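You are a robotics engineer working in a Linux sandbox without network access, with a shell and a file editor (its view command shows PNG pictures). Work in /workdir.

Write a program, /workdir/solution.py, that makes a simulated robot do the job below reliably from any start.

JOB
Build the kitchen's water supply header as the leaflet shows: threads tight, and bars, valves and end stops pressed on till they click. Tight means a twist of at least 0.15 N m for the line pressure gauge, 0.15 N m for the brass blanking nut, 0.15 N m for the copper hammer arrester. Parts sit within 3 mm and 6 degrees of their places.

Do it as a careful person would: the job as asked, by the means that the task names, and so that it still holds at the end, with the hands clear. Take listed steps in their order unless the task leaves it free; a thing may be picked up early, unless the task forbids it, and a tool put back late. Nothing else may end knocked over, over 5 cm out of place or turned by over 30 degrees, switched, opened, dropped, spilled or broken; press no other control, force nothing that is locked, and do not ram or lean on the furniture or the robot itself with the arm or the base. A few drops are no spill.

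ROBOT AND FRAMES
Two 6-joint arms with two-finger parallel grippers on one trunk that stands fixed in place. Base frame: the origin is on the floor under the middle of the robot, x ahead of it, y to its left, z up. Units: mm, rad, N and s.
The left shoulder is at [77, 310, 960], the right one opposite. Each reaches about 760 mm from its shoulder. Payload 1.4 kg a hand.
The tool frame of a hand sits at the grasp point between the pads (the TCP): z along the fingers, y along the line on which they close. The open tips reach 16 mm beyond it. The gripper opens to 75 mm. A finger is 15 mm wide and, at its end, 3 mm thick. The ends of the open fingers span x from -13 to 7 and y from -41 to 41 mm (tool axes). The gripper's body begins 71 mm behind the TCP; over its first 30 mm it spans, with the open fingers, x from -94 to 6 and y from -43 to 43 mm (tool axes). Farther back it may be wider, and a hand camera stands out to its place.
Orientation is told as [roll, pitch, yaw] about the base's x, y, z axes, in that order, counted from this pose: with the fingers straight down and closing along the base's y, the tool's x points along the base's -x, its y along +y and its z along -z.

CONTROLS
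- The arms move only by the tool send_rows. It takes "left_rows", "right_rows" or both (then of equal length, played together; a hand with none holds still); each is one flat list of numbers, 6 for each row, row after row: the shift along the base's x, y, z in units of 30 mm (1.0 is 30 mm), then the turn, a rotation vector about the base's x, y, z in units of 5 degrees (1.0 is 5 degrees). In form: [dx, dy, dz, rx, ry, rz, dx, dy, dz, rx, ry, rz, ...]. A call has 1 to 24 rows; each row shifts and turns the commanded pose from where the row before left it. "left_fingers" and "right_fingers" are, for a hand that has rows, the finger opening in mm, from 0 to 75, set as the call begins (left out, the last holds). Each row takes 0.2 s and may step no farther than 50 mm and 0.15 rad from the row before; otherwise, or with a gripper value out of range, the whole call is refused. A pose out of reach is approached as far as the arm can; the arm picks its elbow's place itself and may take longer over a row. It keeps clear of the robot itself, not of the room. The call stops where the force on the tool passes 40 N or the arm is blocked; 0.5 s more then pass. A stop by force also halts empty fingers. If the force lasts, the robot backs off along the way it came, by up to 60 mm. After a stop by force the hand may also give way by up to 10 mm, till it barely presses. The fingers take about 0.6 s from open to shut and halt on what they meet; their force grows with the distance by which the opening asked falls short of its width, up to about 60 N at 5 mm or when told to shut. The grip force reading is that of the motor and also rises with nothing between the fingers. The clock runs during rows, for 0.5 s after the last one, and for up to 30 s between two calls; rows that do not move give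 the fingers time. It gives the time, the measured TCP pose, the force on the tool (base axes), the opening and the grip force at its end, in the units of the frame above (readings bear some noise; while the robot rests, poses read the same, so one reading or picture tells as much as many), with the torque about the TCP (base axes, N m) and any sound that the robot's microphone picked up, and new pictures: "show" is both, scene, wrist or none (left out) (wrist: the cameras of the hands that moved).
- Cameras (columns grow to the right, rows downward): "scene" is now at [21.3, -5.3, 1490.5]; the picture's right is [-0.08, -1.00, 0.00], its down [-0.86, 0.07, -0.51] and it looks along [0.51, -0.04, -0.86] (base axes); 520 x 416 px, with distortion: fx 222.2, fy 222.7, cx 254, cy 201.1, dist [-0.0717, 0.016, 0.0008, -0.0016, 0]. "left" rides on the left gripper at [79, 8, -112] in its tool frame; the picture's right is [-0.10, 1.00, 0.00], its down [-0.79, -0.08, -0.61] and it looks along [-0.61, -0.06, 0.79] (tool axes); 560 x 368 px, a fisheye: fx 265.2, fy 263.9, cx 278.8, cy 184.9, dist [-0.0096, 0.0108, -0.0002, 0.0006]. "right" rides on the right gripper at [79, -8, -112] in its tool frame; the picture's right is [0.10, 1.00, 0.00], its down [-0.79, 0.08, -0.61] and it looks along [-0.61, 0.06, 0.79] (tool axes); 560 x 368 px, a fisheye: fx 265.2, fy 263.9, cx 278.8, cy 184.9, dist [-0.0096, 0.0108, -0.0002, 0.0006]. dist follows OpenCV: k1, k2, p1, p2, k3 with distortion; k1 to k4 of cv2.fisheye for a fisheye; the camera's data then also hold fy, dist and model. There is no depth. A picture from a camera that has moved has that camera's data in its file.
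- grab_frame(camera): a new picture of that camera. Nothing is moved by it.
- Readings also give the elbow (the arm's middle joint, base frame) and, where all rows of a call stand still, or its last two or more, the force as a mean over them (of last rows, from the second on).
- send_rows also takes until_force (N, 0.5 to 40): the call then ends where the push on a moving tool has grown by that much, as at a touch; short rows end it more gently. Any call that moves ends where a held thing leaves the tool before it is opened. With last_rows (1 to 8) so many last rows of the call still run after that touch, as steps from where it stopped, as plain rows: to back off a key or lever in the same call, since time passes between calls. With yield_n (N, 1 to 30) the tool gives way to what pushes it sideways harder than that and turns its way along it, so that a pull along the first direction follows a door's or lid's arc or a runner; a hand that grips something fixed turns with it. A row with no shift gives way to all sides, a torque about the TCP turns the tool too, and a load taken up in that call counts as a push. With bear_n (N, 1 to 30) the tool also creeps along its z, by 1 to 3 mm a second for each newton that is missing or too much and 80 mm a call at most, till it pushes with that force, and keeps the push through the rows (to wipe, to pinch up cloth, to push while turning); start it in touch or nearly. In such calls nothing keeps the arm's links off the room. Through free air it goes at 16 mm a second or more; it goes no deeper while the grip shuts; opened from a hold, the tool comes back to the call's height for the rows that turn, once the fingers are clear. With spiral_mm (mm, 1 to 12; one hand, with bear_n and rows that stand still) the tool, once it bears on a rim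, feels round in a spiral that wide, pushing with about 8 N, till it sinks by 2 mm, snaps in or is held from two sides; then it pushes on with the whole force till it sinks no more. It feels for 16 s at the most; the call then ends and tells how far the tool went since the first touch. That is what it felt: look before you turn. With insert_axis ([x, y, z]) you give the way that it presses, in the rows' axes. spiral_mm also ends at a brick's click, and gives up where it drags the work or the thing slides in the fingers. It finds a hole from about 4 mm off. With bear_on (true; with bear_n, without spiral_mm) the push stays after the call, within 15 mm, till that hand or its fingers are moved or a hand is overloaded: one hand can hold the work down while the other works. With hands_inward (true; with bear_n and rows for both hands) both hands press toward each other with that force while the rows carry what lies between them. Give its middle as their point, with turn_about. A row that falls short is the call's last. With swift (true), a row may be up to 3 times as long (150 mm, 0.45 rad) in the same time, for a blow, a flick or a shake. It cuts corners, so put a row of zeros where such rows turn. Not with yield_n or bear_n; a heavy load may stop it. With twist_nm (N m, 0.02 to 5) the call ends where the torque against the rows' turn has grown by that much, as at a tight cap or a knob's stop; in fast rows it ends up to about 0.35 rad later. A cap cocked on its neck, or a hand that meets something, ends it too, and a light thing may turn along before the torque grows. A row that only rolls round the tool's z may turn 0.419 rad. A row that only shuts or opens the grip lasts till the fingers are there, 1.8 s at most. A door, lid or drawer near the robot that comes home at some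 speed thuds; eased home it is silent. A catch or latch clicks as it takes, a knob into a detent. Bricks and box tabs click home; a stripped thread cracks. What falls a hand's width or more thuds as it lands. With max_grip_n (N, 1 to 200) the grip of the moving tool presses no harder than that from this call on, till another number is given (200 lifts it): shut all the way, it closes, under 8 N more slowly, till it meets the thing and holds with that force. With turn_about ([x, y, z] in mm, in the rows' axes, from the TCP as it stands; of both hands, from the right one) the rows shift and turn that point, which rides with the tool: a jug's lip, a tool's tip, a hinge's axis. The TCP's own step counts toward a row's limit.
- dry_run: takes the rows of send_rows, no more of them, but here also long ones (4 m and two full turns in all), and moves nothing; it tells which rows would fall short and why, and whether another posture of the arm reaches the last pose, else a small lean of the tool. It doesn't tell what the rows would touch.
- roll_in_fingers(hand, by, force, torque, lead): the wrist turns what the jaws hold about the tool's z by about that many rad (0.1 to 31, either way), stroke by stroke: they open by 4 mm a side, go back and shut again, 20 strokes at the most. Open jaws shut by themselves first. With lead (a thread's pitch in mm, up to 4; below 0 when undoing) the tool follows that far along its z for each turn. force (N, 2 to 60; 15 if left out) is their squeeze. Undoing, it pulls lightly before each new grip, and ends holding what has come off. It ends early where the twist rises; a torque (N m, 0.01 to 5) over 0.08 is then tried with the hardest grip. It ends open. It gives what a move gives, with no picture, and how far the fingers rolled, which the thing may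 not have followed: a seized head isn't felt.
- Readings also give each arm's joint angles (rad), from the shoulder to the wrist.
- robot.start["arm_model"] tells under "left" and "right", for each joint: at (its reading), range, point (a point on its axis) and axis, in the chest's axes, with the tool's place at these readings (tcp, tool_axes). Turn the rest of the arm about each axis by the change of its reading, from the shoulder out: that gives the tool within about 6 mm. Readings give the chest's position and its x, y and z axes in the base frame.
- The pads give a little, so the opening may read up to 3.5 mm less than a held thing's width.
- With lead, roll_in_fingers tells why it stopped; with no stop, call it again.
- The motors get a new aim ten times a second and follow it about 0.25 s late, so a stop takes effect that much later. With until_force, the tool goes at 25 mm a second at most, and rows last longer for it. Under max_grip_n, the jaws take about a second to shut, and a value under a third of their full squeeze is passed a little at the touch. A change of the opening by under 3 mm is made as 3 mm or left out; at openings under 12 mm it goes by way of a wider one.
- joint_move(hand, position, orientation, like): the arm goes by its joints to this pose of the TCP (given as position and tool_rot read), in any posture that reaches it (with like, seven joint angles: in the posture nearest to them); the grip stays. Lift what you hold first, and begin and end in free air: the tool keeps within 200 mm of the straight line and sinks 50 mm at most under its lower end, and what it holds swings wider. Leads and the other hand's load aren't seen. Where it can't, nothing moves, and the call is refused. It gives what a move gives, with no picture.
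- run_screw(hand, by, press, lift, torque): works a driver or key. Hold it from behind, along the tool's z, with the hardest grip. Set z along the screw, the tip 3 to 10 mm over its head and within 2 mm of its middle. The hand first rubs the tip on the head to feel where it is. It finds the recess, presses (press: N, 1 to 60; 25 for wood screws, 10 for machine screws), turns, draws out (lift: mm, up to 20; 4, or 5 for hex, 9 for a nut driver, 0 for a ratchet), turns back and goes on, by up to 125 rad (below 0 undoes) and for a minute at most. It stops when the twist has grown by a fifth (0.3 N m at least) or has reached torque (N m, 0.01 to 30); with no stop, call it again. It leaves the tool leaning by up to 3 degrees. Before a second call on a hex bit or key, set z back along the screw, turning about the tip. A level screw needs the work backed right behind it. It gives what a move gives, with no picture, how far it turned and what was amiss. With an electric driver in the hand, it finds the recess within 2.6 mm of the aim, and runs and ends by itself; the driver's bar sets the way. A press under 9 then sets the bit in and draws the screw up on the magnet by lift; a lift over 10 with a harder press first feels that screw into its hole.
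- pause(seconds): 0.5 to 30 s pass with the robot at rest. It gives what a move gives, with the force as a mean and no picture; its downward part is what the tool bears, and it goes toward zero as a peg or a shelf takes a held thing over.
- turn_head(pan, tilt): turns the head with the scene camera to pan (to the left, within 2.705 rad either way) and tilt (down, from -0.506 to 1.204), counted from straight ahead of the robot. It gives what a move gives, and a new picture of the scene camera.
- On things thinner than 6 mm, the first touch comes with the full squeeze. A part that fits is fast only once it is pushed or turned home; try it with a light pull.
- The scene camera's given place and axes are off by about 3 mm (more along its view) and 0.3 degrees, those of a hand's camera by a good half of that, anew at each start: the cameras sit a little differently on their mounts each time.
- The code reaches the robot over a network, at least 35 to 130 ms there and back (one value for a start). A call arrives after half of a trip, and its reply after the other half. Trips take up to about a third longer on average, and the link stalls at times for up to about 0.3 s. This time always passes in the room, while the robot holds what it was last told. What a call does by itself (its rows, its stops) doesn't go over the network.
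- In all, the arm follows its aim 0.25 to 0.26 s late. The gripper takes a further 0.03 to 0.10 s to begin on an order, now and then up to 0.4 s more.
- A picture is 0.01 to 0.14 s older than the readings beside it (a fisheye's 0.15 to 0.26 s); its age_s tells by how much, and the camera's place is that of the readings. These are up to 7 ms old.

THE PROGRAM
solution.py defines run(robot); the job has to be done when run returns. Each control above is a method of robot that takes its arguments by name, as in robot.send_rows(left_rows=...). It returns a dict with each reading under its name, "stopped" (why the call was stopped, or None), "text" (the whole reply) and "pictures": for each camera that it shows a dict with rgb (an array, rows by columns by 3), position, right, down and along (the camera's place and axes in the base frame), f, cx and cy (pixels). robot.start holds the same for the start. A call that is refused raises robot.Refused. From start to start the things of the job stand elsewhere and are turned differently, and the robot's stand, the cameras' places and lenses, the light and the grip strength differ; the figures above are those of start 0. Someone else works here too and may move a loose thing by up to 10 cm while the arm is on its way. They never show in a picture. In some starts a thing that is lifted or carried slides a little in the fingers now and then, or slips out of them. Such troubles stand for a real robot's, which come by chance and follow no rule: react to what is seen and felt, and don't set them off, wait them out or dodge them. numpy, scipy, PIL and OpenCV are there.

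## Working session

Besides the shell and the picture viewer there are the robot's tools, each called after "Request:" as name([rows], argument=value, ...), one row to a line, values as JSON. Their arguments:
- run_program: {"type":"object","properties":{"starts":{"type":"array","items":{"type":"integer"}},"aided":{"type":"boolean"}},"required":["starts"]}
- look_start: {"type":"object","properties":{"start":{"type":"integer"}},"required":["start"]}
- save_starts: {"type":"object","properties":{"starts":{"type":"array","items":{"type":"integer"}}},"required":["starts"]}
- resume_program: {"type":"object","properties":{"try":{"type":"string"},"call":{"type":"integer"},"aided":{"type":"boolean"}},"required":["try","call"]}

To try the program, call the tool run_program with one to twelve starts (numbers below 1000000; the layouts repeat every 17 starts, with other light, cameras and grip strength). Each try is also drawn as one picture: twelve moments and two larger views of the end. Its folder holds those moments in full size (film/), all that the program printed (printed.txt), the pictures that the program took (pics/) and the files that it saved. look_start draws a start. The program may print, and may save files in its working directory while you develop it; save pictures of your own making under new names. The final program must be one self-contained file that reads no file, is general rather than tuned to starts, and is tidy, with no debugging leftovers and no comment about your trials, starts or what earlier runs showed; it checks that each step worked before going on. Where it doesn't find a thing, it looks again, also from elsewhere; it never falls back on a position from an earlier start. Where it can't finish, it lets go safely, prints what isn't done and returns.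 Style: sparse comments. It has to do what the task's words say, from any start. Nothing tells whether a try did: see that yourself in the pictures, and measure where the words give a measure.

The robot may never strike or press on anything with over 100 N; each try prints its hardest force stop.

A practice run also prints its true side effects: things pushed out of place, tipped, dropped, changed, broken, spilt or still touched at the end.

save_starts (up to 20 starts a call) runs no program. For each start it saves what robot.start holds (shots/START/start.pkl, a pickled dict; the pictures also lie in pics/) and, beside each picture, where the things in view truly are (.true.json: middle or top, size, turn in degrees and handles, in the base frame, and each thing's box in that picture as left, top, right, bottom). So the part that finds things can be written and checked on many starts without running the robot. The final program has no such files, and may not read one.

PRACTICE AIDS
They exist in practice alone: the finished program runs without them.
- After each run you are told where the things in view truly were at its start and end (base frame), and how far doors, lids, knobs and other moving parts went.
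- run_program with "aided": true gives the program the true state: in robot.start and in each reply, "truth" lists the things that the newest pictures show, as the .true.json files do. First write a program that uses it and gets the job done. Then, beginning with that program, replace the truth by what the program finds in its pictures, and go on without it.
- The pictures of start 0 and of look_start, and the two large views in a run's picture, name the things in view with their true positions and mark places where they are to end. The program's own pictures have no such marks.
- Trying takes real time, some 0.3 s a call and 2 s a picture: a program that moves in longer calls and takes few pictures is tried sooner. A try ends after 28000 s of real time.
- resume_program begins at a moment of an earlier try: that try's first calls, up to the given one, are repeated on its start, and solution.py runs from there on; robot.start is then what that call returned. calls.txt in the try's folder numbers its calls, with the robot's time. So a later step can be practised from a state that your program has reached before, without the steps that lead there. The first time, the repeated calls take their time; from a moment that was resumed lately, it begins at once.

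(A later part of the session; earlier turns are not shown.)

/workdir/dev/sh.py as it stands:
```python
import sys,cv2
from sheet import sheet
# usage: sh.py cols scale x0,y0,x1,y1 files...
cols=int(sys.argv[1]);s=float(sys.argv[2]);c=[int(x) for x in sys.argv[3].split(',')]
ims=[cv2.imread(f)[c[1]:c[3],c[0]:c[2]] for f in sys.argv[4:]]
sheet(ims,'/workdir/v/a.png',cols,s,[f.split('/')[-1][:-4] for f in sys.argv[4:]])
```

Request:
run_program(starts=[19,21,22,108,102,116,114,111], aided=true)

```text
start 19: the program ran to its end; ended at 1516 s after 843 calls; force stops 0; side effects: none; picture: runs/030_start19/film.png
truly, at the start (base frame, mm): red test pipe middle [376.0, -206.0, 787.0], turned -95.0 degrees; red test pipe middle [543.0, -221.0, 787.0], turned -95.0 degrees; blue test pipe middle [432.0, -211.0, 787.0], turned -95.0 degrees; blue test pipe middle [599.0, -227.0, 787.0], turned -95.0 degrees; blue test pipe middle [488.0, -216.0, 787.0], turned -95.0 degrees; red header bar middle [467.0, 409.0, 773.0], turned 1.0 degrees; red push-fit valve middle [356.0, -267.0, 763.0], turned 171.0 degrees; brass end stop middle [359.0, 265.0, 763.0], turned -89.0 degrees; red push-fit valve middle [537.0, -293.0, 779.0], turned -5.0 degrees; brass end stop middle [527.0, 268.0, 763.0], turned -89.0 degrees; blue header bar middle [474.0, -353.0, 773.0], turned -5.0 degrees; blue push-fit valve middle [425.0, -283.0, 779.0], turned -5.0 degrees; brass end stop middle [415.0, 266.0, 763.0], turned -89.0 degrees; blue push-fit valve middle [593.0, -298.0, 779.0], turned -5.0 degrees; brass end stop middle [583.0, 270.0, 763.0], turned -89.0 degrees; blue push-fit valve middle [481.0, -288.0, 779.0], turned -5.0 degrees
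truly, at the end (base frame, mm): red test pipe middle [588.0, 80.0, 868.0], turned -44.0 degrees; red test pipe middle [588.0, 139.0, 868.0], turned -137.0 degrees; blue test pipe middle [488.0, 80.0, 868.0], turned -20.0 degrees; blue test pipe middle [488.0, 139.0, 868.0], turned -75.0 degrees; blue test pipe middle [489.0, 20.0, 868.0], turned -5.0 degrees; red header bar middle [588.0, 61.0, 789.0], turned -90.0 degrees; red push-fit valve middle [582.0, 140.0, 823.0], turned -89.0 degrees; brass end stop middle [488.0, 139.0, 900.0], turned 180.0 degrees; red push-fit valve middle [582.0, 80.0, 823.0], turned -91.0 degrees; brass end stop middle [588.0, 80.0, 900.0], turned -67.0 degrees; blue header bar middle [488.0, 61.0, 789.0], turned -90.0 degrees; blue push-fit valve middle [482.0, 80.0, 823.0], turned -91.0 degrees; brass end stop middle [488.0, 80.0, 900.0], turned -170.0 degrees; blue push-fit valve middle [482.0, 140.0, 823.0], turned -91.0 degrees; brass end stop middle [489.0, 19.0, 900.0], turned -117.0 degrees; blue push-fit valve middle [482.0, 20.0, 823.0], turned -90.0 degrees
#727 the stop isn't where it was
DONE 20 of 20 t 1516.4 cpu 123 real 3015 MB 318

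start 21: the program ran to its end; ended at 1501 s after 925 calls; force stops 0; side effects: none; picture: runs/030_start21/film.png
truly, at the start (base frame, mm): red test pipe middle [368.0, -292.0, 787.0], turned -87.0 degrees; red test pipe middle [536.0, -283.0, 787.0], turned -87.0 degrees; blue test pipe middle [424.0, -289.0, 787.0], turned -87.0 degrees; blue test pipe middle [592.0, -280.0, 787.0], turned -87.0 degrees; blue test pipe middle [480.0, -286.0, 787.0], turned -87.0 degrees; red header bar middle [479.0, 325.0, 773.0], turned 0.0 degrees; red push-fit valve middle [354.0, -351.0, 763.0], turned -177.0 degrees; brass end stop middle [330.0, 136.0, 753.0], turned 56.0 degrees; red push-fit valve middle [540.0, -355.0, 779.0], turned 3.0 degrees; brass end stop middle [536.0, 183.0, 763.0], turned -90.0 degrees; blue header bar middle [487.0, -424.0, 773.0], turned 3.0 degrees; blue push-fit valve middle [428.0, -361.0, 779.0], turned 3.0 degrees; brass end stop middle [424.0, 183.0, 763.0], turned -90.0 degrees; blue push-fit valve middle [596.0, -352.0, 779.0], turned 3.0 degrees; brass end stop middle [592.0, 183.0, 763.0], turned -90.0 degrees; blue push-fit valve middle [484.0, -358.0, 779.0], turned 3.0 degrees
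truly, at the end (base frame, mm): red test pipe middle [588.0, -20.0, 868.0], turned -110.0 degrees; red test pipe middle [588.0, 40.0, 868.0], turned -125.0 degrees; blue test pipe middle [488.0, -21.0, 868.0], turned -89.0 degrees; blue test pipe middle [488.0, 40.0, 868.0], turned -59.0 degrees; blue test pipe middle [488.0, -80.0, 868.0], turned -87.0 degrees; red header bar middle [588.0, -39.0, 789.0], turned -90.0 degrees; red push-fit valve middle [582.0, 40.0, 823.0], turned -90.0 degrees; brass end stop middle [488.0, -80.0, 900.0], turned 31.0 degrees; red push-fit valve middle [582.0, -20.0, 823.0], turned -90.0 degrees; brass end stop middle [588.0, 40.0, 900.0], turned -116.0 degrees; blue header bar middle [488.0, -39.0, 789.0], turned -90.0 degrees; blue push-fit valve middle [482.0, -20.0, 823.0], turned -90.0 degrees; brass end stop middle [588.0, -20.0, 900.0], turned -107.0 degrees; blue push-fit valve middle [482.0, 40.0, 823.0], turned -89.0 degrees; brass end stop middle [488.0, 40.0, 900.0], turned -118.0 degrees; blue push-fit valve middle [482.0, -80.0, 823.0], turned -90.0 degrees
DONE 20 of 20 t 1501.4 cpu 130 real 2977 MB 305

start 22: the program ran to its end; ended at 1919 s after 1086 calls; force stops 0; side effects: none; picture: runs/030_start22/film.png
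truly, at the start (base frame, mm): red test pipe middle [354.0, -190.0, 787.0], turned -85.0 degrees; red test pipe middle [521.0, -177.0, 787.0], turned -85.0 degrees; blue test pipe middle [410.0, -185.0, 787.0], turned -85.0 degrees; blue test pipe middle [577.0, -172.0, 787.0], turned -85.0 degrees; blue test pipe middle [466.0, -181.0, 787.0], turned -85.0 degrees; red header bar middle [494.0, 473.0, 773.0], turned 2.0 degrees; red push-fit valve middle [341.0, -249.0, 763.0], turned 163.0 degrees; brass end stop middle [387.0, 328.0, 763.0], turned -88.0 degrees; red push-fit valve middle [527.0, -248.0, 779.0], turned 5.0 degrees; brass end stop middle [555.0, 332.0, 763.0], turned -88.0 degrees; blue header bar middle [474.0, -358.0, 770.0], turned -10.0 degrees; blue push-fit valve middle [416.0, -257.0, 779.0], turned 5.0 degrees; brass end stop middle [443.0, 329.0, 763.0], turned -88.0 degrees; blue push-fit valve middle [583.0, -244.0, 779.0], turned 5.0 degrees; brass end stop middle [611.0, 334.0, 763.0], turned -88.0 degrees; blue push-fit valve middle [471.0, -253.0, 779.0], turned 5.0 degrees
truly, at the end (base frame, mm): red test pipe middle [588.0, 130.0, 868.0], turned -37.0 degrees; red test pipe middle [588.0, 190.0, 868.0], turned -40.0 degrees; blue test pipe middle [488.0, 130.0, 868.0], turned -31.0 degrees; blue test pipe middle [488.0, 190.0, 868.0], turned -97.0 degrees; blue test pipe middle [488.0, 70.0, 868.0], turned -4.0 degrees; red header bar middle [588.0, 111.0, 789.0], turned -90.0 degrees; red push-fit valve middle [582.0, 190.0, 823.0], turned -90.0 degrees; brass end stop middle [488.0, 70.0, 900.0], turned 146.0 degrees; red push-fit valve middle [582.0, 130.0, 823.0], turned -90.0 degrees; brass end stop middle [588.0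, 130.0, 900.0], turned -56.0 degrees; blue header bar middle [488.0, 111.0, 789.0], turned -90.0 degrees; blue push-fit valve middle [482.0, 130.0, 823.0], turned -91.0 degrees; brass end stop middle [488.0, 130.0, 900.0], turned 176.0 degrees; blue push-fit valve middle [482.0, 190.0, 823.0], turned -90.0 degrees; brass end stop middle [488.0, 190.0, 900.0], turned -96.0 degrees; blue push-fit valve middle [482.0, 70.0, 823.0], turned -91.0 degrees
#498 stopped in row 4 (right hand): the held thing left the tool; the commanded pose is now the
#499 the blue valve isn't in the fingers
#529 the blue valve has to be taken another way
#553 the blue valve sits badly in the fingers
#589 the blue valve hasn't clicked
#606 the blue valve didn't stay where it was put
#617 the blue valve has to be taken another way
#621 the blue valve has to be taken another way
#973 the stop isn't where it was
DONE 20 of 20 t 1919.4 cpu 219 real 3854 MB 400

start 108: the program ran to its end; ended at 1621 s after 906 calls; force stops 0; side effects: none; picture: runs/030_start108/film.png
truly, at the start (base frame, mm): red test pipe middle [412.0, -253.0, 787.0], turned -94.0 degrees; red test pipe middle [579.0, -264.0, 787.0], turned -94.0 degrees; blue test pipe middle [468.0, -256.0, 787.0], turned -94.0 degrees; blue test pipe middle [635.0, -268.0, 787.0], turned -94.0 degrees; blue test pipe middle [524.0, -260.0, 787.0], turned -94.0 degrees; red header bar middle [524.0, 406.0, 773.0], turned -6.0 degrees; red push-fit valve middle [357.0, -318.0, 754.0], turned 144.0 degrees; brass end stop middle [399.0, 276.0, 763.0], turned -96.0 degrees; red push-fit valve middle [575.0, -336.0, 779.0], turned -4.0 degrees; brass end stop middle [566.0, 259.0, 763.0], turned -96.0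 degrees; blue header bar middle [531.0, -436.0, 771.0], turned 19.0 degrees; blue push-fit valve middle [463.0, -328.0, 779.0], turned -4.0 degrees; brass end stop middle [455.0, 270.0, 763.0], turned -96.0 degrees; blue push-fit valve middle [630.0, -339.0, 779.0], turned -4.0 degrees; brass end stop middle [622.0, 253.0, 763.0], turned -96.0 degrees; blue push-fit valve middle [519.0, -332.0, 779.0], turned -4.0 degrees
truly, at the end (base frame, mm): red test pipe middle [638.0, 30.0, 868.0], turned -61.0 degrees; red test pipe middle [639.0, 90.0, 868.0], turned -126.0 degrees; blue test pipe middle [538.0, 30.0, 868.0], turned -6.0 degrees; blue test pipe middle [539.0, 89.0, 868.0], turned -67.0 degrees; blue test pipe middle [538.0, -30.0, 868.0], turned -87.0 degrees; red header bar middle [638.0, 11.0, 789.0], turned -90.0 degrees; red push-fit valve middle [632.0, 90.0, 823.0], turned -89.0 degrees; brass end stop middle [539.0, 89.0, 900.0], turned -43.0 degrees; red push-fit valve middle [632.0, 30.0, 823.0], turned -91.0 degrees; brass end stop middle [638.0, 30.0, 900.0], turned -148.0 degrees; blue header bar middle [538.0, 11.0, 789.0], turned -90.0 degrees; blue push-fit valve middle [532.0, 30.0, 823.0], turned -90.0 degrees; brass end stop middle [538.0, -30.0, 900.0], turned -180.0 degrees; blue push-fit valve middle [532.0, 90.0, 823.0], turned -89.0 degrees; brass end stop middle [639.0, 90.0, 900.0], turned -129.0 degrees; blue push-fit valve middle [532.0, -30.0, 823.0], turned -90.0 degrees
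#292 the gauge isn't where it was
#604 the right arm can't reach [ 635. -101.  938.]
DONE 20 of 20 t 1621.3 cpu 137 real 3189 MB 344

start 102: the program ran to its end; ended at 1521 s after 906 calls; force stops 0; side effects: none; picture: runs/030_start102/film.png
truly, at the start (base frame, mm): red test pipe middle [367.0, -225.0, 787.0], turned -91.0 degrees; red test pipe middle [535.0, -227.0, 787.0], turned -91.0 degrees; blue test pipe middle [423.0, -226.0, 787.0], turned -91.0 degrees; blue test pipe middle [591.0, -228.0, 787.0], turned -91.0 degrees; blue test pipe middle [479.0, -226.0, 787.0], turned -91.0 degrees; red header bar middle [461.0, 421.0, 773.0], turned 6.0 degrees; red push-fit valve middle [319.0, -287.0, 755.0], turned -164.0 degrees; brass end stop middle [365.0, 268.0, 763.0], turned -84.0 degrees; red push-fit valve middle [535.0, -299.0, 779.0], turned -1.0 degrees; brass end stop middle [532.0, 285.0, 763.0], turned -84.0 degrees; blue header bar middle [477.0, -364.0, 773.0], turned -1.0 degrees; blue push-fit valve middle [423.0, -298.0, 779.0], turned -1.0 degrees; brass end stop middle [420.0, 274.0, 763.0], turned -84.0 degrees; blue push-fit valve middle [591.0, -300.0, 779.0], turned -1.0 degrees; brass end stop middle [588.0, 290.0, 763.0], turned -84.0 degrees; blue push-fit valve middle [479.0, -298.0, 779.0], turned -1.0 degrees
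truly, at the end (base frame, mm): red test pipe middle [589.0, 29.0, 868.0], turned -63.0 degrees; red test pipe middle [589.0, 90.0, 868.0], turned -148.0 degrees; blue test pipe middle [489.0, 30.0, 868.0], turned -16.0 degrees; blue test pipe middle [488.0, 90.0, 868.0], turned -64.0 degrees; blue test pipe middle [488.0, -30.0, 868.0], turned -35.0 degrees; red header bar middle [588.0, 11.0, 789.0], turned -90.0 degrees; red push-fit valve middle [582.0, 90.0, 823.0], turned -90.0 degrees; brass end stop middle [488.0, 90.0, 900.0], turned -35.0 degrees; red push-fit valve middle [582.0, 30.0, 823.0], turned -89.0 degrees; brass end stop middle [589.0, 90.0, 900.0], turned -68.0 degrees; blue header bar middle [488.0, 11.0, 789.0], turned -90.0 degrees; blue push-fit valve middle [482.0, 30.0, 823.0], turned -90.0 degrees; brass end stop middle [488.0, -30.0, 900.0], turned -44.0 degrees; blue push-fit valve middle [482.0, 90.0, 823.0], turned -90.0 degrees; brass end stop middle [589.0, 29.0, 900.0], turned -97.0 degrees; blue push-fit valve middle [482.0, -30.0, 823.0], turned -90.0 degrees
DONE 20 of 20 t 1521.4 cpu 118 real 2997 MB 321

start 116: the program ran to its end; ended at 1804 s after 1076 calls; force stops 0; side effects: none; picture: runs/030_start116/film.png
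truly, at the start (base frame, mm): red test pipe middle [412.0, -184.0, 787.0], turned -88.0 degrees; red test pipe middle [580.0, -179.0, 787.0], turned -88.0 degrees; blue test pipe middle [468.0, -183.0, 787.0], turned -88.0 degrees; blue test pipe middle [636.0, -177.0, 787.0], turned -88.0 degrees; blue test pipe middle [524.0, -181.0, 787.0], turned -88.0 degrees; red header bar middle [546.0, 444.0, 773.0], turned -2.0 degrees; red push-fit valve middle [369.0, -259.0, 755.0], turned -165.0 degrees; brass end stop middle [377.0, 310.0, 752.0], turned 84.0 degrees; red push-fit valve middle [582.0, -251.0, 779.0], turned 2.0 degrees; brass end stop middle [599.0, 300.0, 763.0], turned -92.0 degrees; blue header bar middle [528.0, -319.0, 773.0], turned 2.0 degrees; blue push-fit valve middle [470.0, -255.0, 779.0], turned 2.0 degrees; brass end stop middle [487.0, 304.0, 763.0], turned -92.0 degrees; blue push-fit valve middle [638.0, -249.0, 779.0], turned 2.0 degrees; brass end stop middle [655.0, 298.0, 763.0], turned -92.0 degrees; blue push-fit valve middle [526.0, -253.0, 779.0], turned 2.0 degrees
truly, at the end (base frame, mm): red test pipe middle [638.0, 80.0, 868.0], turned -63.0 degrees; red test pipe middle [638.0, 140.0, 868.0], turned -70.0 degrees; blue test pipe middle [538.0, 80.0, 868.0], turned -119.0 degrees; blue test pipe middle [538.0, 140.0, 868.0], turned -72.0 degrees; blue test pipe middle [538.0, 19.0, 868.0], turned -33.0 degrees; red header bar middle [638.0, 61.0, 789.0], turned -90.0 degrees; red push-fit valve middle [632.0, 140.0, 823.0], turned -90.0 degrees; brass end stop middle [538.0, 140.0, 900.0], turned -163.0 degrees; red push-fit valve middle [632.0, 80.0, 823.0], turned -89.0 degrees; brass end stop middle [638.0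, 80.0, 900.0], turned -122.0 degrees; blue header bar middle [538.0, 61.0, 789.0], turned -90.0 degrees; blue push-fit valve middle [532.0, 20.0, 823.0], turned -89.0 degrees; brass end stop middle [538.0, 80.0, 900.0], turned -176.0 degrees; blue push-fit valve middle [532.0, 140.0, 823.0], turned -90.0 degrees; brass end stop middle [538.0, 19.0, 900.0], turned -120.0 degrees; blue push-fit valve middle [532.0, 80.0, 823.0], turned -91.0 degrees
#562 the red valve hasn't clicked
#577 the red valve didn't stay where it was put
#628 the red valve hasn't clicked
#768 the right arm can't reach [628. -50. 934.]
DONE 20 of 20 t 1804.3 cpu 172 real 3503 MB 366

start 114: the program ran to its end; ended at 1700 s after 972 calls; force stops 0; side effects: none; picture: runs/030_start114/film.png
truly, at the start (base frame, mm): red test pipe middle [401.0, -225.0, 787.0], turned -87.0 degrees; red test pipe middle [569.0, -217.0, 787.0], turned -87.0 degrees; blue test pipe middle [457.0, -222.0, 787.0], turned -87.0 degrees; blue test pipe middle [624.0, -214.0, 787.0], turned -87.0 degrees; blue test pipe middle [513.0, -219.0, 787.0], turned -87.0 degrees; red header bar middle [514.0, 393.0, 773.0], turned 1.0 degrees; red push-fit valve middle [367.0, -293.0, 754.0], turned 177.0 degrees; brass end stop middle [407.0, 249.0, 763.0], turned -89.0 degrees; red push-fit valve middle [572.0, -288.0, 779.0], turned 3.0 degrees; brass end stop middle [575.0, 253.0, 763.0], turned -89.0 degrees; blue header bar middle [519.0, -357.0, 773.0], turned 3.0 degrees; blue push-fit valve middle [460.0, -294.0, 779.0], turned 3.0 degrees; brass end stop middle [463.0, 250.0, 763.0], turned -89.0 degrees; blue push-fit valve middle [647.0, -278.0, 763.0], turned -1.0 degrees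; brass end stop middle [631.0, 254.0, 763.0], turned -89.0 degrees; blue push-fit valve middle [516.0, -291.0, 779.0], turned 3.0 degrees
truly, at the end (base frame, mm): red test pipe middle [638.0, 30.0, 868.0], turned -59.0 degrees; red test pipe middle [638.0, 90.0, 868.0], turned -130.0 degrees; blue test pipe middle [538.0, 30.0, 868.0], turned -127.0 degrees; blue test pipe middle [539.0, 90.0, 868.0], turned -77.0 degrees; blue test pipe middle [538.0, -30.0, 868.0], turned -74.0 degrees; red header bar middle [638.0, 11.0, 789.0], turned -90.0 degrees; red push-fit valve middle [632.0, 90.0, 823.0], turned -89.0 degrees; brass end stop middle [539.0, 90.0, 900.0], turned -25.0 degrees; red push-fit valve middle [632.0, 30.0, 823.0], turned -89.0 degrees; brass end stop middle [638.0, 90.0, 900.0], turned -77.0 degrees; blue header bar middle [538.0, 11.0, 789.0], turned -90.0 degrees; blue push-fit valve middle [532.0, 30.0, 823.0], turned -91.0 degrees; brass end stop middle [538.0, -30.0, 900.0], turned -44.0 degrees; blue push-fit valve middle [532.0, 90.0, 823.0], turned -90.0 degrees; brass end stop middle [638.0, 30.0, 900.0], turned -110.0 degrees; blue push-fit valve middle [532.0, -30.0, 823.0], turned -90.0 degrees
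#461 the red valve hasn't clicked
#475 the red valve didn't stay where it was put
#481 the red valve has to be taken another way
#651 the right arm can't reach [ 636. -102.  934.]
DONE 20 of 20 t 1699.9 cpu 175 real 3340 MB 304

start 111: the program ran to its end; ended at 1743 s after 1011 calls; force stops 0; side effects: none; picture: runs/030_start111/film.png
truly, at the start (base frame, mm): red test pipe middle [410.0, -193.0, 787.0], turned -95.0 degrees; red test pipe middle [577.0, -208.0, 787.0], turned -95.0 degrees; blue test pipe middle [466.0, -198.0, 787.0], turned -95.0 degrees; blue test pipe middle [633.0, -213.0, 787.0], turned -95.0 degrees; blue test pipe middle [521.0, -203.0, 787.0], turned -95.0 degrees; red header bar middle [522.0, 412.0, 773.0], turned -2.0 degrees; red push-fit valve middle [403.0, -264.0, 779.0], turned -5.0 degrees; brass end stop middle [407.0, 274.0, 763.0], turned -92.0 degrees; red push-fit valve middle [570.0, -280.0, 779.0], turned -5.0 degrees; brass end stop middle [575.0, 269.0, 763.0], turned -92.0 degrees; blue header bar middle [508.0, -340.0, 773.0], turned -5.0 degrees; blue push-fit valve middle [459.0, -270.0, 779.0], turned -5.0 degrees; brass end stop middle [463.0, 272.0, 763.0], turned -92.0 degrees; blue push-fit valve middle [626.0, -285.0, 779.0], turned -5.0 degrees; brass end stop middle [687.0, 263.0, 752.0], turned 94.0 degrees; blue push-fit valve middle [515.0, -275.0, 779.0], turned -5.0 degrees
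truly, at the end (base frame, mm): red test pipe middle [638.0, 80.0, 868.0], turned -63.0 degrees; red test pipe middle [639.0, 140.0, 868.0], turned -65.0 degrees; blue test pipe middle [538.0, 80.0, 868.0], turned -130.0 degrees; blue test pipe middle [538.0, 140.0, 868.0], turned -84.0 degrees; blue test pipe middle [538.0, 19.0, 868.0], turned -32.0 degrees; red header bar middle [638.0, 61.0, 789.0], turned -90.0 degrees; red push-fit valve middle [632.0, 80.0, 823.0], turned -89.0 degrees; brass end stop middle [538.0, 19.0, 900.0], turned -60.0 degrees; red push-fit valve middle [632.0, 140.0, 823.0], turned -90.0 degrees; brass end stop middle [638.0, 80.0, 900.0], turned -137.0 degrees; blue header bar middle [538.0, 61.0, 789.0], turned -90.0 degrees; blue push-fit valve middle [532.0, 80.0, 823.0], turned -92.0 degrees; brass end stop middle [638.0, 140.0, 900.0], turned -170.0 degrees; blue push-fit valve middle [532.0, 140.0, 823.0], turned -90.0 degrees; brass end stop middle [538.0, 140.0, 900.0], turned -173.0 degrees; blue push-fit valve middle [532.0, 20.0, 823.0], turned -90.0 degrees
#455 stopped in row 7 (left hand): the held thing left the tool; the commanded pose is now the 
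#456 the red valve isn't in the fingers
#511 the red valve hasn't clicked
#519 the red valve sits badly in the fingers
DONE 20 of 20 t 1743.2 cpu 163 real 3319 MB 306
```

```bash
cd /workdir; f(){ awk -v a=$2 -v b=$3 '{ if (match($0,/#[0-9]+/)) n=substr($0,RSTART+1,RLENGTH-1)+0; if (n>=a && n<=b) print }' runs/$1/log.txt; }; f 030_start116 562 600 | grep -vE "lever|press" | cut -c1-170; echo; f 030_start114 461 500 | grep -vE "lever|press"| cut -c1-170; echo; f 030_start111 511 560 | grep -vE "lever|press" | cut -c1-170
```

```text
  #562 look red valve q [70] [631.6 139.9 794. ] [ -0.4   0.3 178.1] err [-6.5 -0.   0. ] tilt 180
  #562 t=930.8 check red valve [0.4 0.  0.3] [ 0.3  1.  -1.8]
!! #562 t=930.8 Trouble("the red valve hasn't clicked")
the red valve hasn't clicked
LEG red valve left False 5.7 h [ 0.  0. 12.] from (-2, 53) to (-150, -38) [366.9  35.6 752.3] [0.9 0.5 0. ]
  #564 look red valve q [65] [631.5 140.  851.6] [  2.5 179.7   0.4] err [-6.4  0.1 -0.4] tilt 180
  #571 look red valve q [66] [365.6  34.5 765.1] [-107.4  -29.2 -111.5] inhand [ 0.7 -0.3 14.5] (-1, -125) err [-6.6  0.4 -1. ] tilt 91
  #577 look red valve q [1, 26] [368.1  34.9 752.3] [-110.4  -29.6 -110.4]
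!! #577 t=960.3 Lost("the red valve didn't stay where it was put")
the red valve didn't stay where it was put
  #584 t=979.4 examine red valve [362.1  42.7 754.9] [0.9 0.5 0. ] 1 24 -8 0
  #590 t=996.5 examine red valve [351.1  62.  752. ] [0.9 0.5 0. ] 5 66 80 0
LEG red valve left False 7.4 h [-1.  -1.8 49.5] from (-149, -30, -9) to (-80, 60) [432.   50.1 739.3] [0. 0. 1.]
  #594 t=1015.9 bearings left 51 52 52
  #594 look red valve q [65] [401.   91.6 752.3] [-73.  -83.8 106.3] err [-4.  -2.6  1.6] tilt 90

  #461 look red valve q [75] [636.   89.9 793.7] [ -0.1   0.2 179.5] err [-2.  -0.1 -0.3] tilt 180
  #461 t=826.7 check red valve [ 0.3 -0.   0.2] [ 0.2  0.8 -0.6]
!! #461 t=826.7 Trouble("the red valve hasn't clicked")
the red valve hasn't clicked
LEG red valve left False 5.7 h [ 0.  0. 12.] from (0, 53) to (-150, -38) [371.5 105.1 752.3] [0.9 0.5 0. ]
  #463 look red valve q [70] [636.2  89.8 851.4] [ -1.2 180.    0.5] err [-1.8 -0.  -0.6] tilt 180
  #469 look red valve q [70] [369.7 107.1 765.9] [-111.4  -28.1 -107.9] inhand [ 0.6  0.3 14.9] (-2, -129) err [-2.3 -1.2  0.1] tilt 92
  #475 look red valve q [3, 19] [372.7 105.  752.3] [-110.4  -29.6 -110.4]
!! #475 t=857.6 Lost("the red valve didn't stay where it was put")
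the red valve didn't stay where it was put
  #479 t=869.3 examine red valve [367.3 115.7 752.9] [ 0.8  0.5 -0.1] 1 61 80 0
LEG red valve left False 8.8 h [-0.6  0.8 29. ] from (-60, 19) to (-120, -40) [372.6 132.3 752.3] [ 0.9 -0.5  0. ]
  #481 look red valve q [51, 62] [357.  131.7 752.6] [36.2 94.3 77.5] err [ 1.2 -6.2  1.2] tilt 90
!! #481 t=880.2 Trouble('the red valve has to be taken another way')
the red valve has to be taken another way
LEG red valve left False 11.7 h [-1.2  2.1 49.2] from (30, -23, 12) to (10, 68) [397.7  -2.3 739.3] [0. 0. 1.]
  #484 look red valve q [73] [356.7 131.  753.3] [30.5 95.2 73.9] err [ 0.7 -6.9  2. ] tilt 90
  #489 look red valve q [66] [397.2  -1.9 748.8] [-0.6  0.9 74.2] inhand [-0.5  2.1 50.2] (-64, 68) err [-2.6 -3.5 -0.2] tilt 1
  #495 look red valve q [73] [397.   -1.8 739.6] [-0.3 -0.2 68.7] err [-4.2 -3.  -0.4] tilt 0
LEG red valve left True 0.5 h [ 0.  0. 40.] from (-111, 45) to (0, 44) [637.5  88.  793.4] [ 0. -0.  1.]
  #497 look red valve q [74] [398.7  -1.6 739.5] [-0.2  0.3 70.9] err [-2.2 -2.6 -0.5] tilt 0

  #511 look red valve q [73] [634.7  80.4 793.8] [   0.1   -0.2 -179.3] err [-4.3  1.4 -0.2] tilt 180
  #511 t=874.7 check red valve [-0.   0.4  0.3] [0.3 0.9 0.4]
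!! #511 t=874.7 Trouble("the red valve hasn't clicked")
the red valve hasn't clicked
LEG red valve left False 5.7 h [ 0.  0. 12.] from (1, 53) to (-150, -38) [369.8  -4.  752.4] [0.9 0.5 0. ]
  #513 look red valve q [71] [635.   80.4 851.5] [  0.8 179.9  -0.1] err [-3.9  1.4 -0.5] tilt 180
  #519 look red valve q [40, 71] [382.2   2.8 769.2] [-121.6  -31.6 -102.9] inhand [-2.6 -0.4 -0.6] (0, -137) err [-4.6 -1.7 -1.9] tilt 100
!! #519 t=896.8 Trouble('the red valve sits badly in the fingers')
the red valve sits badly in the fingers
  #529 look red valve q [72] [634.5  80.6 851.6] [  1.9 179.8  -0.4] err [-3.3  0.5 -0.4] tilt 180
LEG red valve left False 5.7 h [ 0.  0. 12.] from (-1, 53) to (-150, -38) [369.8  -4.  752.4] [0.9 0.5 0. ]
  #531 look red valve q [70] [634.7  80.5 851.6] [  2.  179.8  -0.1] err [-3.2  0.5 -0.4] tilt 180
  #538 look red valve q [73] [367.4  -1.3 764.8] [-112.6  -27.7 -108.5] inhand [-1.1 -0.3 11.2] (-1, -129) err [-4.3 -1.1 -0.3] tilt 92
  #544 look red valve q [60] [367.9   1.3 752.7] [-114.1  -42.3 -119.5] err [-2.2 -2.5  0.3] tilt 90
LEG red valve left True 2.2 h [ 0.  0. 40.] from (27, -16, -4) to (10, 74) [634.7  80.7 793.4] [ 0. -0.  1.]
  #547 look red valve q [71] [367.5   1.2 753.1] [-113.4  -44.1 -120.9] err [-2.7 -2.5  1. ] tilt 90
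  #552 look red valve q [63] [633.6  80.9 818.7] [  2.1   0.  179.3] inhand [-0.3  0.3 39. ] (-169, 75) err [-3.5  0.9 -0.3] tilt 1
  #555 t=967.3 lower red valve 0 [0. 0. 0.] [-1.3 -1.4 12.4 -0.3  0.5 -0.4]
  #556 look red valve q [61] [634.7  80.6 805.2] [  0.4   0.4 179.9] inhand [-0.3  0.4 39. ] (-169, 74) err [-3.1  0.7 -0.8] tilt 1
  #556 t=967.3 lower red valve 0 [0. 0. 0.] [ 0.  -0.2 11.7 -0.4 -0.5 -0.3]
  #560  ['heard: snap']
```

```bash
cd /workdir; f(){ awk -v a=$2 -v b=$3 '{ if (match($0,/#[0-9]+/)) n=substr($0,RSTART+1,RLENGTH-1)+0; if (n>=a && n<=b) print }' runs/$1/log.txt; }; f 030_start22 490 640 | grep -vE "lever|press|lower" | cut -c1-170; echo;  f 030_start108 590 612 | grep -vE "lever|press|turn" | cut -c1-170
```

```text
  #492 look blue valve q [71] [490.5  69.5 793.6] [  0.3   0.4 179.4] err [ 2.6 -0.4 -0.4] tilt 1
  #492 t=905.9 check blue valve [-0.3  0.1  0.3] [ 0.4  0.6 -1. ]
== checkpoint 07 at call 492 t=905.9 cpu 90
LEG blue valve right False 2.4 h [ 0.  0. 40.] from (54, 25) to (0, 25) [350.4  19.7 739.2] [0. 0. 1.]
  #494 look blue valve q [74] [ 585.8 -237.9  748.8] [  0.3   0.4 -84.9] err [ 2.9 -0.1 -1.2] tilt 0
  #498 stopped in row 4 (right hand): the held thing left the tool; the commanded pose is now the measured one []
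!! #498 t=917.6 Stopped('stopped in row 4 (right hand): the held thing left the tool; the commanded pose is now the measured one')
stopped in row 4 (right hand): the held thing left the tool; the commanded pose is now the measured one
!! #499 t=918.4 Lost("the blue valve isn't in the fingers")
the blue valve isn't in the fingers
  #505 t=926.7 examine blue valve [ 563.7 -223.2  826.4] [ 0. -0.  1.] 1 15 -31 0
  #509 t=937.4 examine blue valve [ 497.6 -275.7  762.5] [-0.1  1.  -0. ] 7 68 94 0
LEG blue valve right False 8.3 h [-0.6  0.8 29. ] from (7, 50) to (120, -40) [375.5 -45.8 752.2] [-0.9 -0.5  0. ]
  #511 look blue valve q [54, 53] [ 498.4 -275.2  761.9] [   3.7 -121.5 -121. ] err [ 4.4  0.6 -1. ] tilt 90
  #519 look blue valve q [64] [374.6 -44.5 765.2] [ 22.8 -89.6  25.1] inhand [-1.3  0.5 29.2] (-76, 156, 89) err [ 2.6 -0.1 -0.6] tilt 90
  #525 look blue valve q [9, 48] [387.9 -73.2 752. ] [ 50.7 -73.8  -6.8] err [-0.2  4.2  5.5] tilt 90
LEG blue valve left False 7.0 h [ 1.6  1.3 49.5] from (-150, -29) to (30, 60) [390.4  99.7 739.2] [0. 0. 1.]
  #529 look blue valve q [52, 58] [387.5 -73.1 752.1] [ 59.4 -68.  -16.7] err [-0.5  3.9  3.6] tilt 90
!! #529 t=992.0 Trouble('the blue valve has to be taken another way')
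the blue valve has to be taken another way
LEG blue valve left True 6.7 h [ 0.  0. 56.] from (-149, -30) to (50, 60) [489.4 189.5 793.6] [ 0. -0.  1.]
  #532 look blue valve q [58, 58] [387.4 -73.2 752.3] [ 60.8 -66.7 -18.9] err [-0.7  3.7  3.5] tilt 90
  #539 look blue valve q [55, 57, 55] [490.6 187.5 824.6] [  2.5   1.9 159.4] inhand [ 0.3  0.5 57.6] (-109, 62) err [ 0.  -5.  -1.4] tilt 179
  #544 look blue valve q [29, 46, 54] [495.2 206.5 799.5] [   3.4    9.5 -179.2] inhand [ 4.9 14.6 58.8] (-109, 55) err [ 6.4 12.5  0.3] tilt 175
  #547 look blue valve q [42, 44, 42] [495.4 207.3 823.6] [   3.1    9.8 -179. ] inhand [ 4.9 13.7 58.5] (-109, 55) err [ 5.6 11.1  0.4] tilt 175
  #550 look blue valve q [43, 41, 46] [489.9 189.8 811. ] [  1.2  -0.5 167.1] inhand [ 1.6 14.4 58.4] (-96, 55) err [ 5.3 11.6 -1. ] tilt 178
  #553 look blue valve q [40, 53, 44] [491.2 188.1 816.2] [  1.7   5.7 166.8] inhand [ 1.8 19.  64.3] (-96, 59) err [ 6.1 13.  -8.9] tilt 178
!! #553 t=1030.8 Trouble('the blue valve sits badly in the fingers')
the blue valve sits badly in the fingers
  #563 look blue valve q [46, 47] [385.8 -55.8 736.7] [-1.4 -0.1  8.4] err [  3.8 -13.1  -3.3] tilt 180
LEG blue valve left True 0.2 h [ 0.  0. 40.] from (-142, 6) to (30, 4) [489.4 189.5 793.6] [ 0. -0.  1.]
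  #565 look blue valve q [18, 71] [385.7 -41.7 738.6] [ -0.    0.1 -16.6] err [ 3.6  0.3 -1.4] tilt 180
  #567  ['left hand out of reach, approached as far as the arm can: row 1 (row 1: joint 6 at its end (1 is at the shoulder); short by 3.0 mm and 0.017 rad)']
  #574 look blue valve q [63] [487.4 191.  822.1] [  -1.4   -1.3 -178.4] inhand [-0.4 -0.4 40.9] (-151, 5) err [ 1.9  0.4 -0.9] tilt 179
  #581 look blue valve q [61] [489.4 189.7 797.2] [  -1.7    0.9 -179.4] inhand [-0.6 -0.6 40.5] (-151, 5) err [ 2.1 -0.5 -0.8] tilt 178
  #589 look blue valve q [70] [489.5 189.3 794.4] [   0.1   -0.2 -179. ] err [ 1.5 -0.6  0.4] tilt 180
  #589 t=1088.8 check blue valve [0.  0.2 0.8] [0.3 0.8 0.6]
!! #589 t=1088.8 Trouble("the blue valve hasn't clicked")
the blue valve hasn't clicked
LEG blue valve right False 5.9 h [ 0.  0. 12.] from (1, 75) to (-30, -15) [375.6 -74.8 752.2] [-0.9  0.5  0. ]
  #593 look blue valve q [63] [490.1 189.4 851.5] [   3.2 -179.8   -0.3] err [ 2.  -0.5 -0.5] tilt 180
  #600 look blue valve q [64] [376.2 -76.3 766.3] [-23.8 -88.6 -23.8] inhand [-0.1  0.2  9.2] (1, -106) err [ 2.2 -0.6 -0.3] tilt 91
  #606 look blue valve q [11, 23] [372.9 -75.2 752.2] [-23.5 -87.8 -23.5]
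!! #606 t=1128.5 Lost("the blue valve didn't stay where it was put")
the blue valve didn't stay where it was put
  #612 t=1144.8 examine blue valve [379.3 -66.6 757.3] [-0.9  0.5 -0.1] 1 55 64 0
LEG blue valve right False 9.2 h [ 0.  0. 56.] from (150, -22) to (40, 68) [349.4 217.8 739.2] [0. 0. 1.]
  #617 look blue valve q [57, 56] [389.5 -50.  751.7] [-59.5 -67.8  17.9] err [-1.6 -7.1  3.2] tilt 90
!! #617 t=1165.5 Trouble('the blue valve has to be taken another way')
the blue valve has to be taken another way
LEG blue valve left False 8.2 h [-0.6 -0.8 29. ] from (-120, 13) to (-120, -40) [374.5  43.3 752.2] [-0.9  0.5  0. ]
  #621 look blue valve q [51, 50] [389.6 -50.1 752.4] [-89.4 -36.4  59.4] err [-1.7 -6.1  1. ] tilt 90
!! #621 t=1183.0 Trouble('the blue valve has to be taken another way')
the blue valve has to be taken another way
LEG blue valve right False 11.3 h [-0.8 -2.3 59.2] from (151, -23, -4) to (100, 68) [349.4  57.8 739.2] [0. 0. 1.]
  #626 look blue valve q [60] [389.6 -50.1 752.8] [-92.3 -31.6  62.9] err [-1.5 -6.   1.3] tilt 90
  #631 look blue valve q [70] [349.1  55.4 749.6] [-0.7 -0.5 31.5] inhand [-0.9 -2.7 59.9] (68, 67) err [ 0.7 -5.  -0.4] tilt 1
  #637 look blue valve q [72] [348.5  58.3 739.2] [ 0.6  0.  30.1] err [ 0.7 -3.9 -0.8] tilt 0
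LEG blue valve left True 0.2 h [ 0.  0. 40.] from (-110, 10) to (40, 10) [488.5 187.6 793.7] [ 0. -0.  1.]
  #640 look blue valve q [72] [348.7  58.  739.3] [ 0.   0.3 28.9] err [ 1.  -4.  -0.7] tilt 0

  #592 look arrester q [65] [638.4 -89.9 812.5] [ 1.3  0.1 22.3] inhand [-0.1 -0.  45.7] (18, 44)
  #596 t=1098.5 lower arrester 0 [0. 0. 0.] [-2.9 -1.1  5.1 -0.5  0.6  0. ]
  #597 look arrester q [59] [635.7 -92.8 799. ] [-1.1  2.  19.7] inhand [-0.6 -0.2 45.6] (18, 45)
  #597 t=1098.5 lower arrester 0 [0. 0. 0.] [-2.3 -2.2  5.8 -1.5  0.9 -0. ]
  #599 look arrester q [71] [637.8 -91.  798.5] [ -0.2  -1.  -39. ] inhand [-0.7 -0.3 46. ] (18, 43)
  #602 t=1107.1 stroke arrester right [ 0.  0. 45.] 90.0 54.6
  #604 t=1111.1 bearings right 48 73 339
  #604 look arrester q [71] [637.8 -91.7 799.4] [ -0.4   0.2 -39.2]
!! #604 t=1111.1 Trouble("the right arm can't reach [ 635. -101.  938.]")
the right arm can't reach [ 635. -101.  938.]
  #604 t=1111.1 stroke arrester right [ 0.  0. 45.] 90.0 54.6
  #606 look arrester q [70] [637.2 -91.9 799.3] [ -0.3   0.5 -39.2]
  #611 t=1126.2 screw arrester 1 5.9 0 90.0 0.9
```

```bash
cd /workdir; ls runs/030_start22/pics | head -3; python3 dev/sh.py 2 0.9 200,100,920,620 runs/030_start22/ov_0532_left.jpg runs/030_start22/ov_0539_left.jpg runs/030_start22/ov_0544_left.jpg runs/030_start22/ov_0550_left.jpg; f(){ awk -v a=$2 -v b=$3 '{ if (match($0,/#[0-9]+/)) n=substr($0,RSTART+1,RLENGTH-1)+0; if (n>=a && n<=b) print }' runs/$1/log.txt; }; f 030_start22 525 553 | grep -E "lever|lower" | cut -c1-150
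```

```text
000_left.json
000_left.png
000_right.json
  #525 t=974.5 lever blue valve -44.0 15.1 -5.0
  #529 t=992.0 lever blue valve -4.0 13.6 13.6
  #532 t=1000.4 lever blue valve -4.0 14.0 14.0
  #539 t=1015.5 lever blue valve -24.0 19.1 13.9
  #543 t=1021.2 lower blue valve 0 [0. 0. 0.] [-2.9 -3.6  4.9 -0.7  0.5  0.4]
  #544 t=1021.2 lever blue valve -4.0 22.9 22.9
  #544 t=1021.2 lower blue valve 0 [0. 0. 0.] [ 5.8 17.   5.9  6.  -2.9  0.1]
  #547 t=1024.0 lever blue valve -4.0 23.3 23.3
  #549 t=1028.0 lower blue valve 1 [-0. -0.  0.] [-0.1  0.  16.9  0.   0.3  0. ]
  #550 t=1028.0 lever blue valve -8.0 22.8 15.7
  #550 t=1028.0 lower blue valve 1 [-0. -0.  0.] [  0.5   0.3  17.4   0.2   0.1 -13.3]
  #553 t=1030.8 lever blue valve 0.0 14.9 14.9
```

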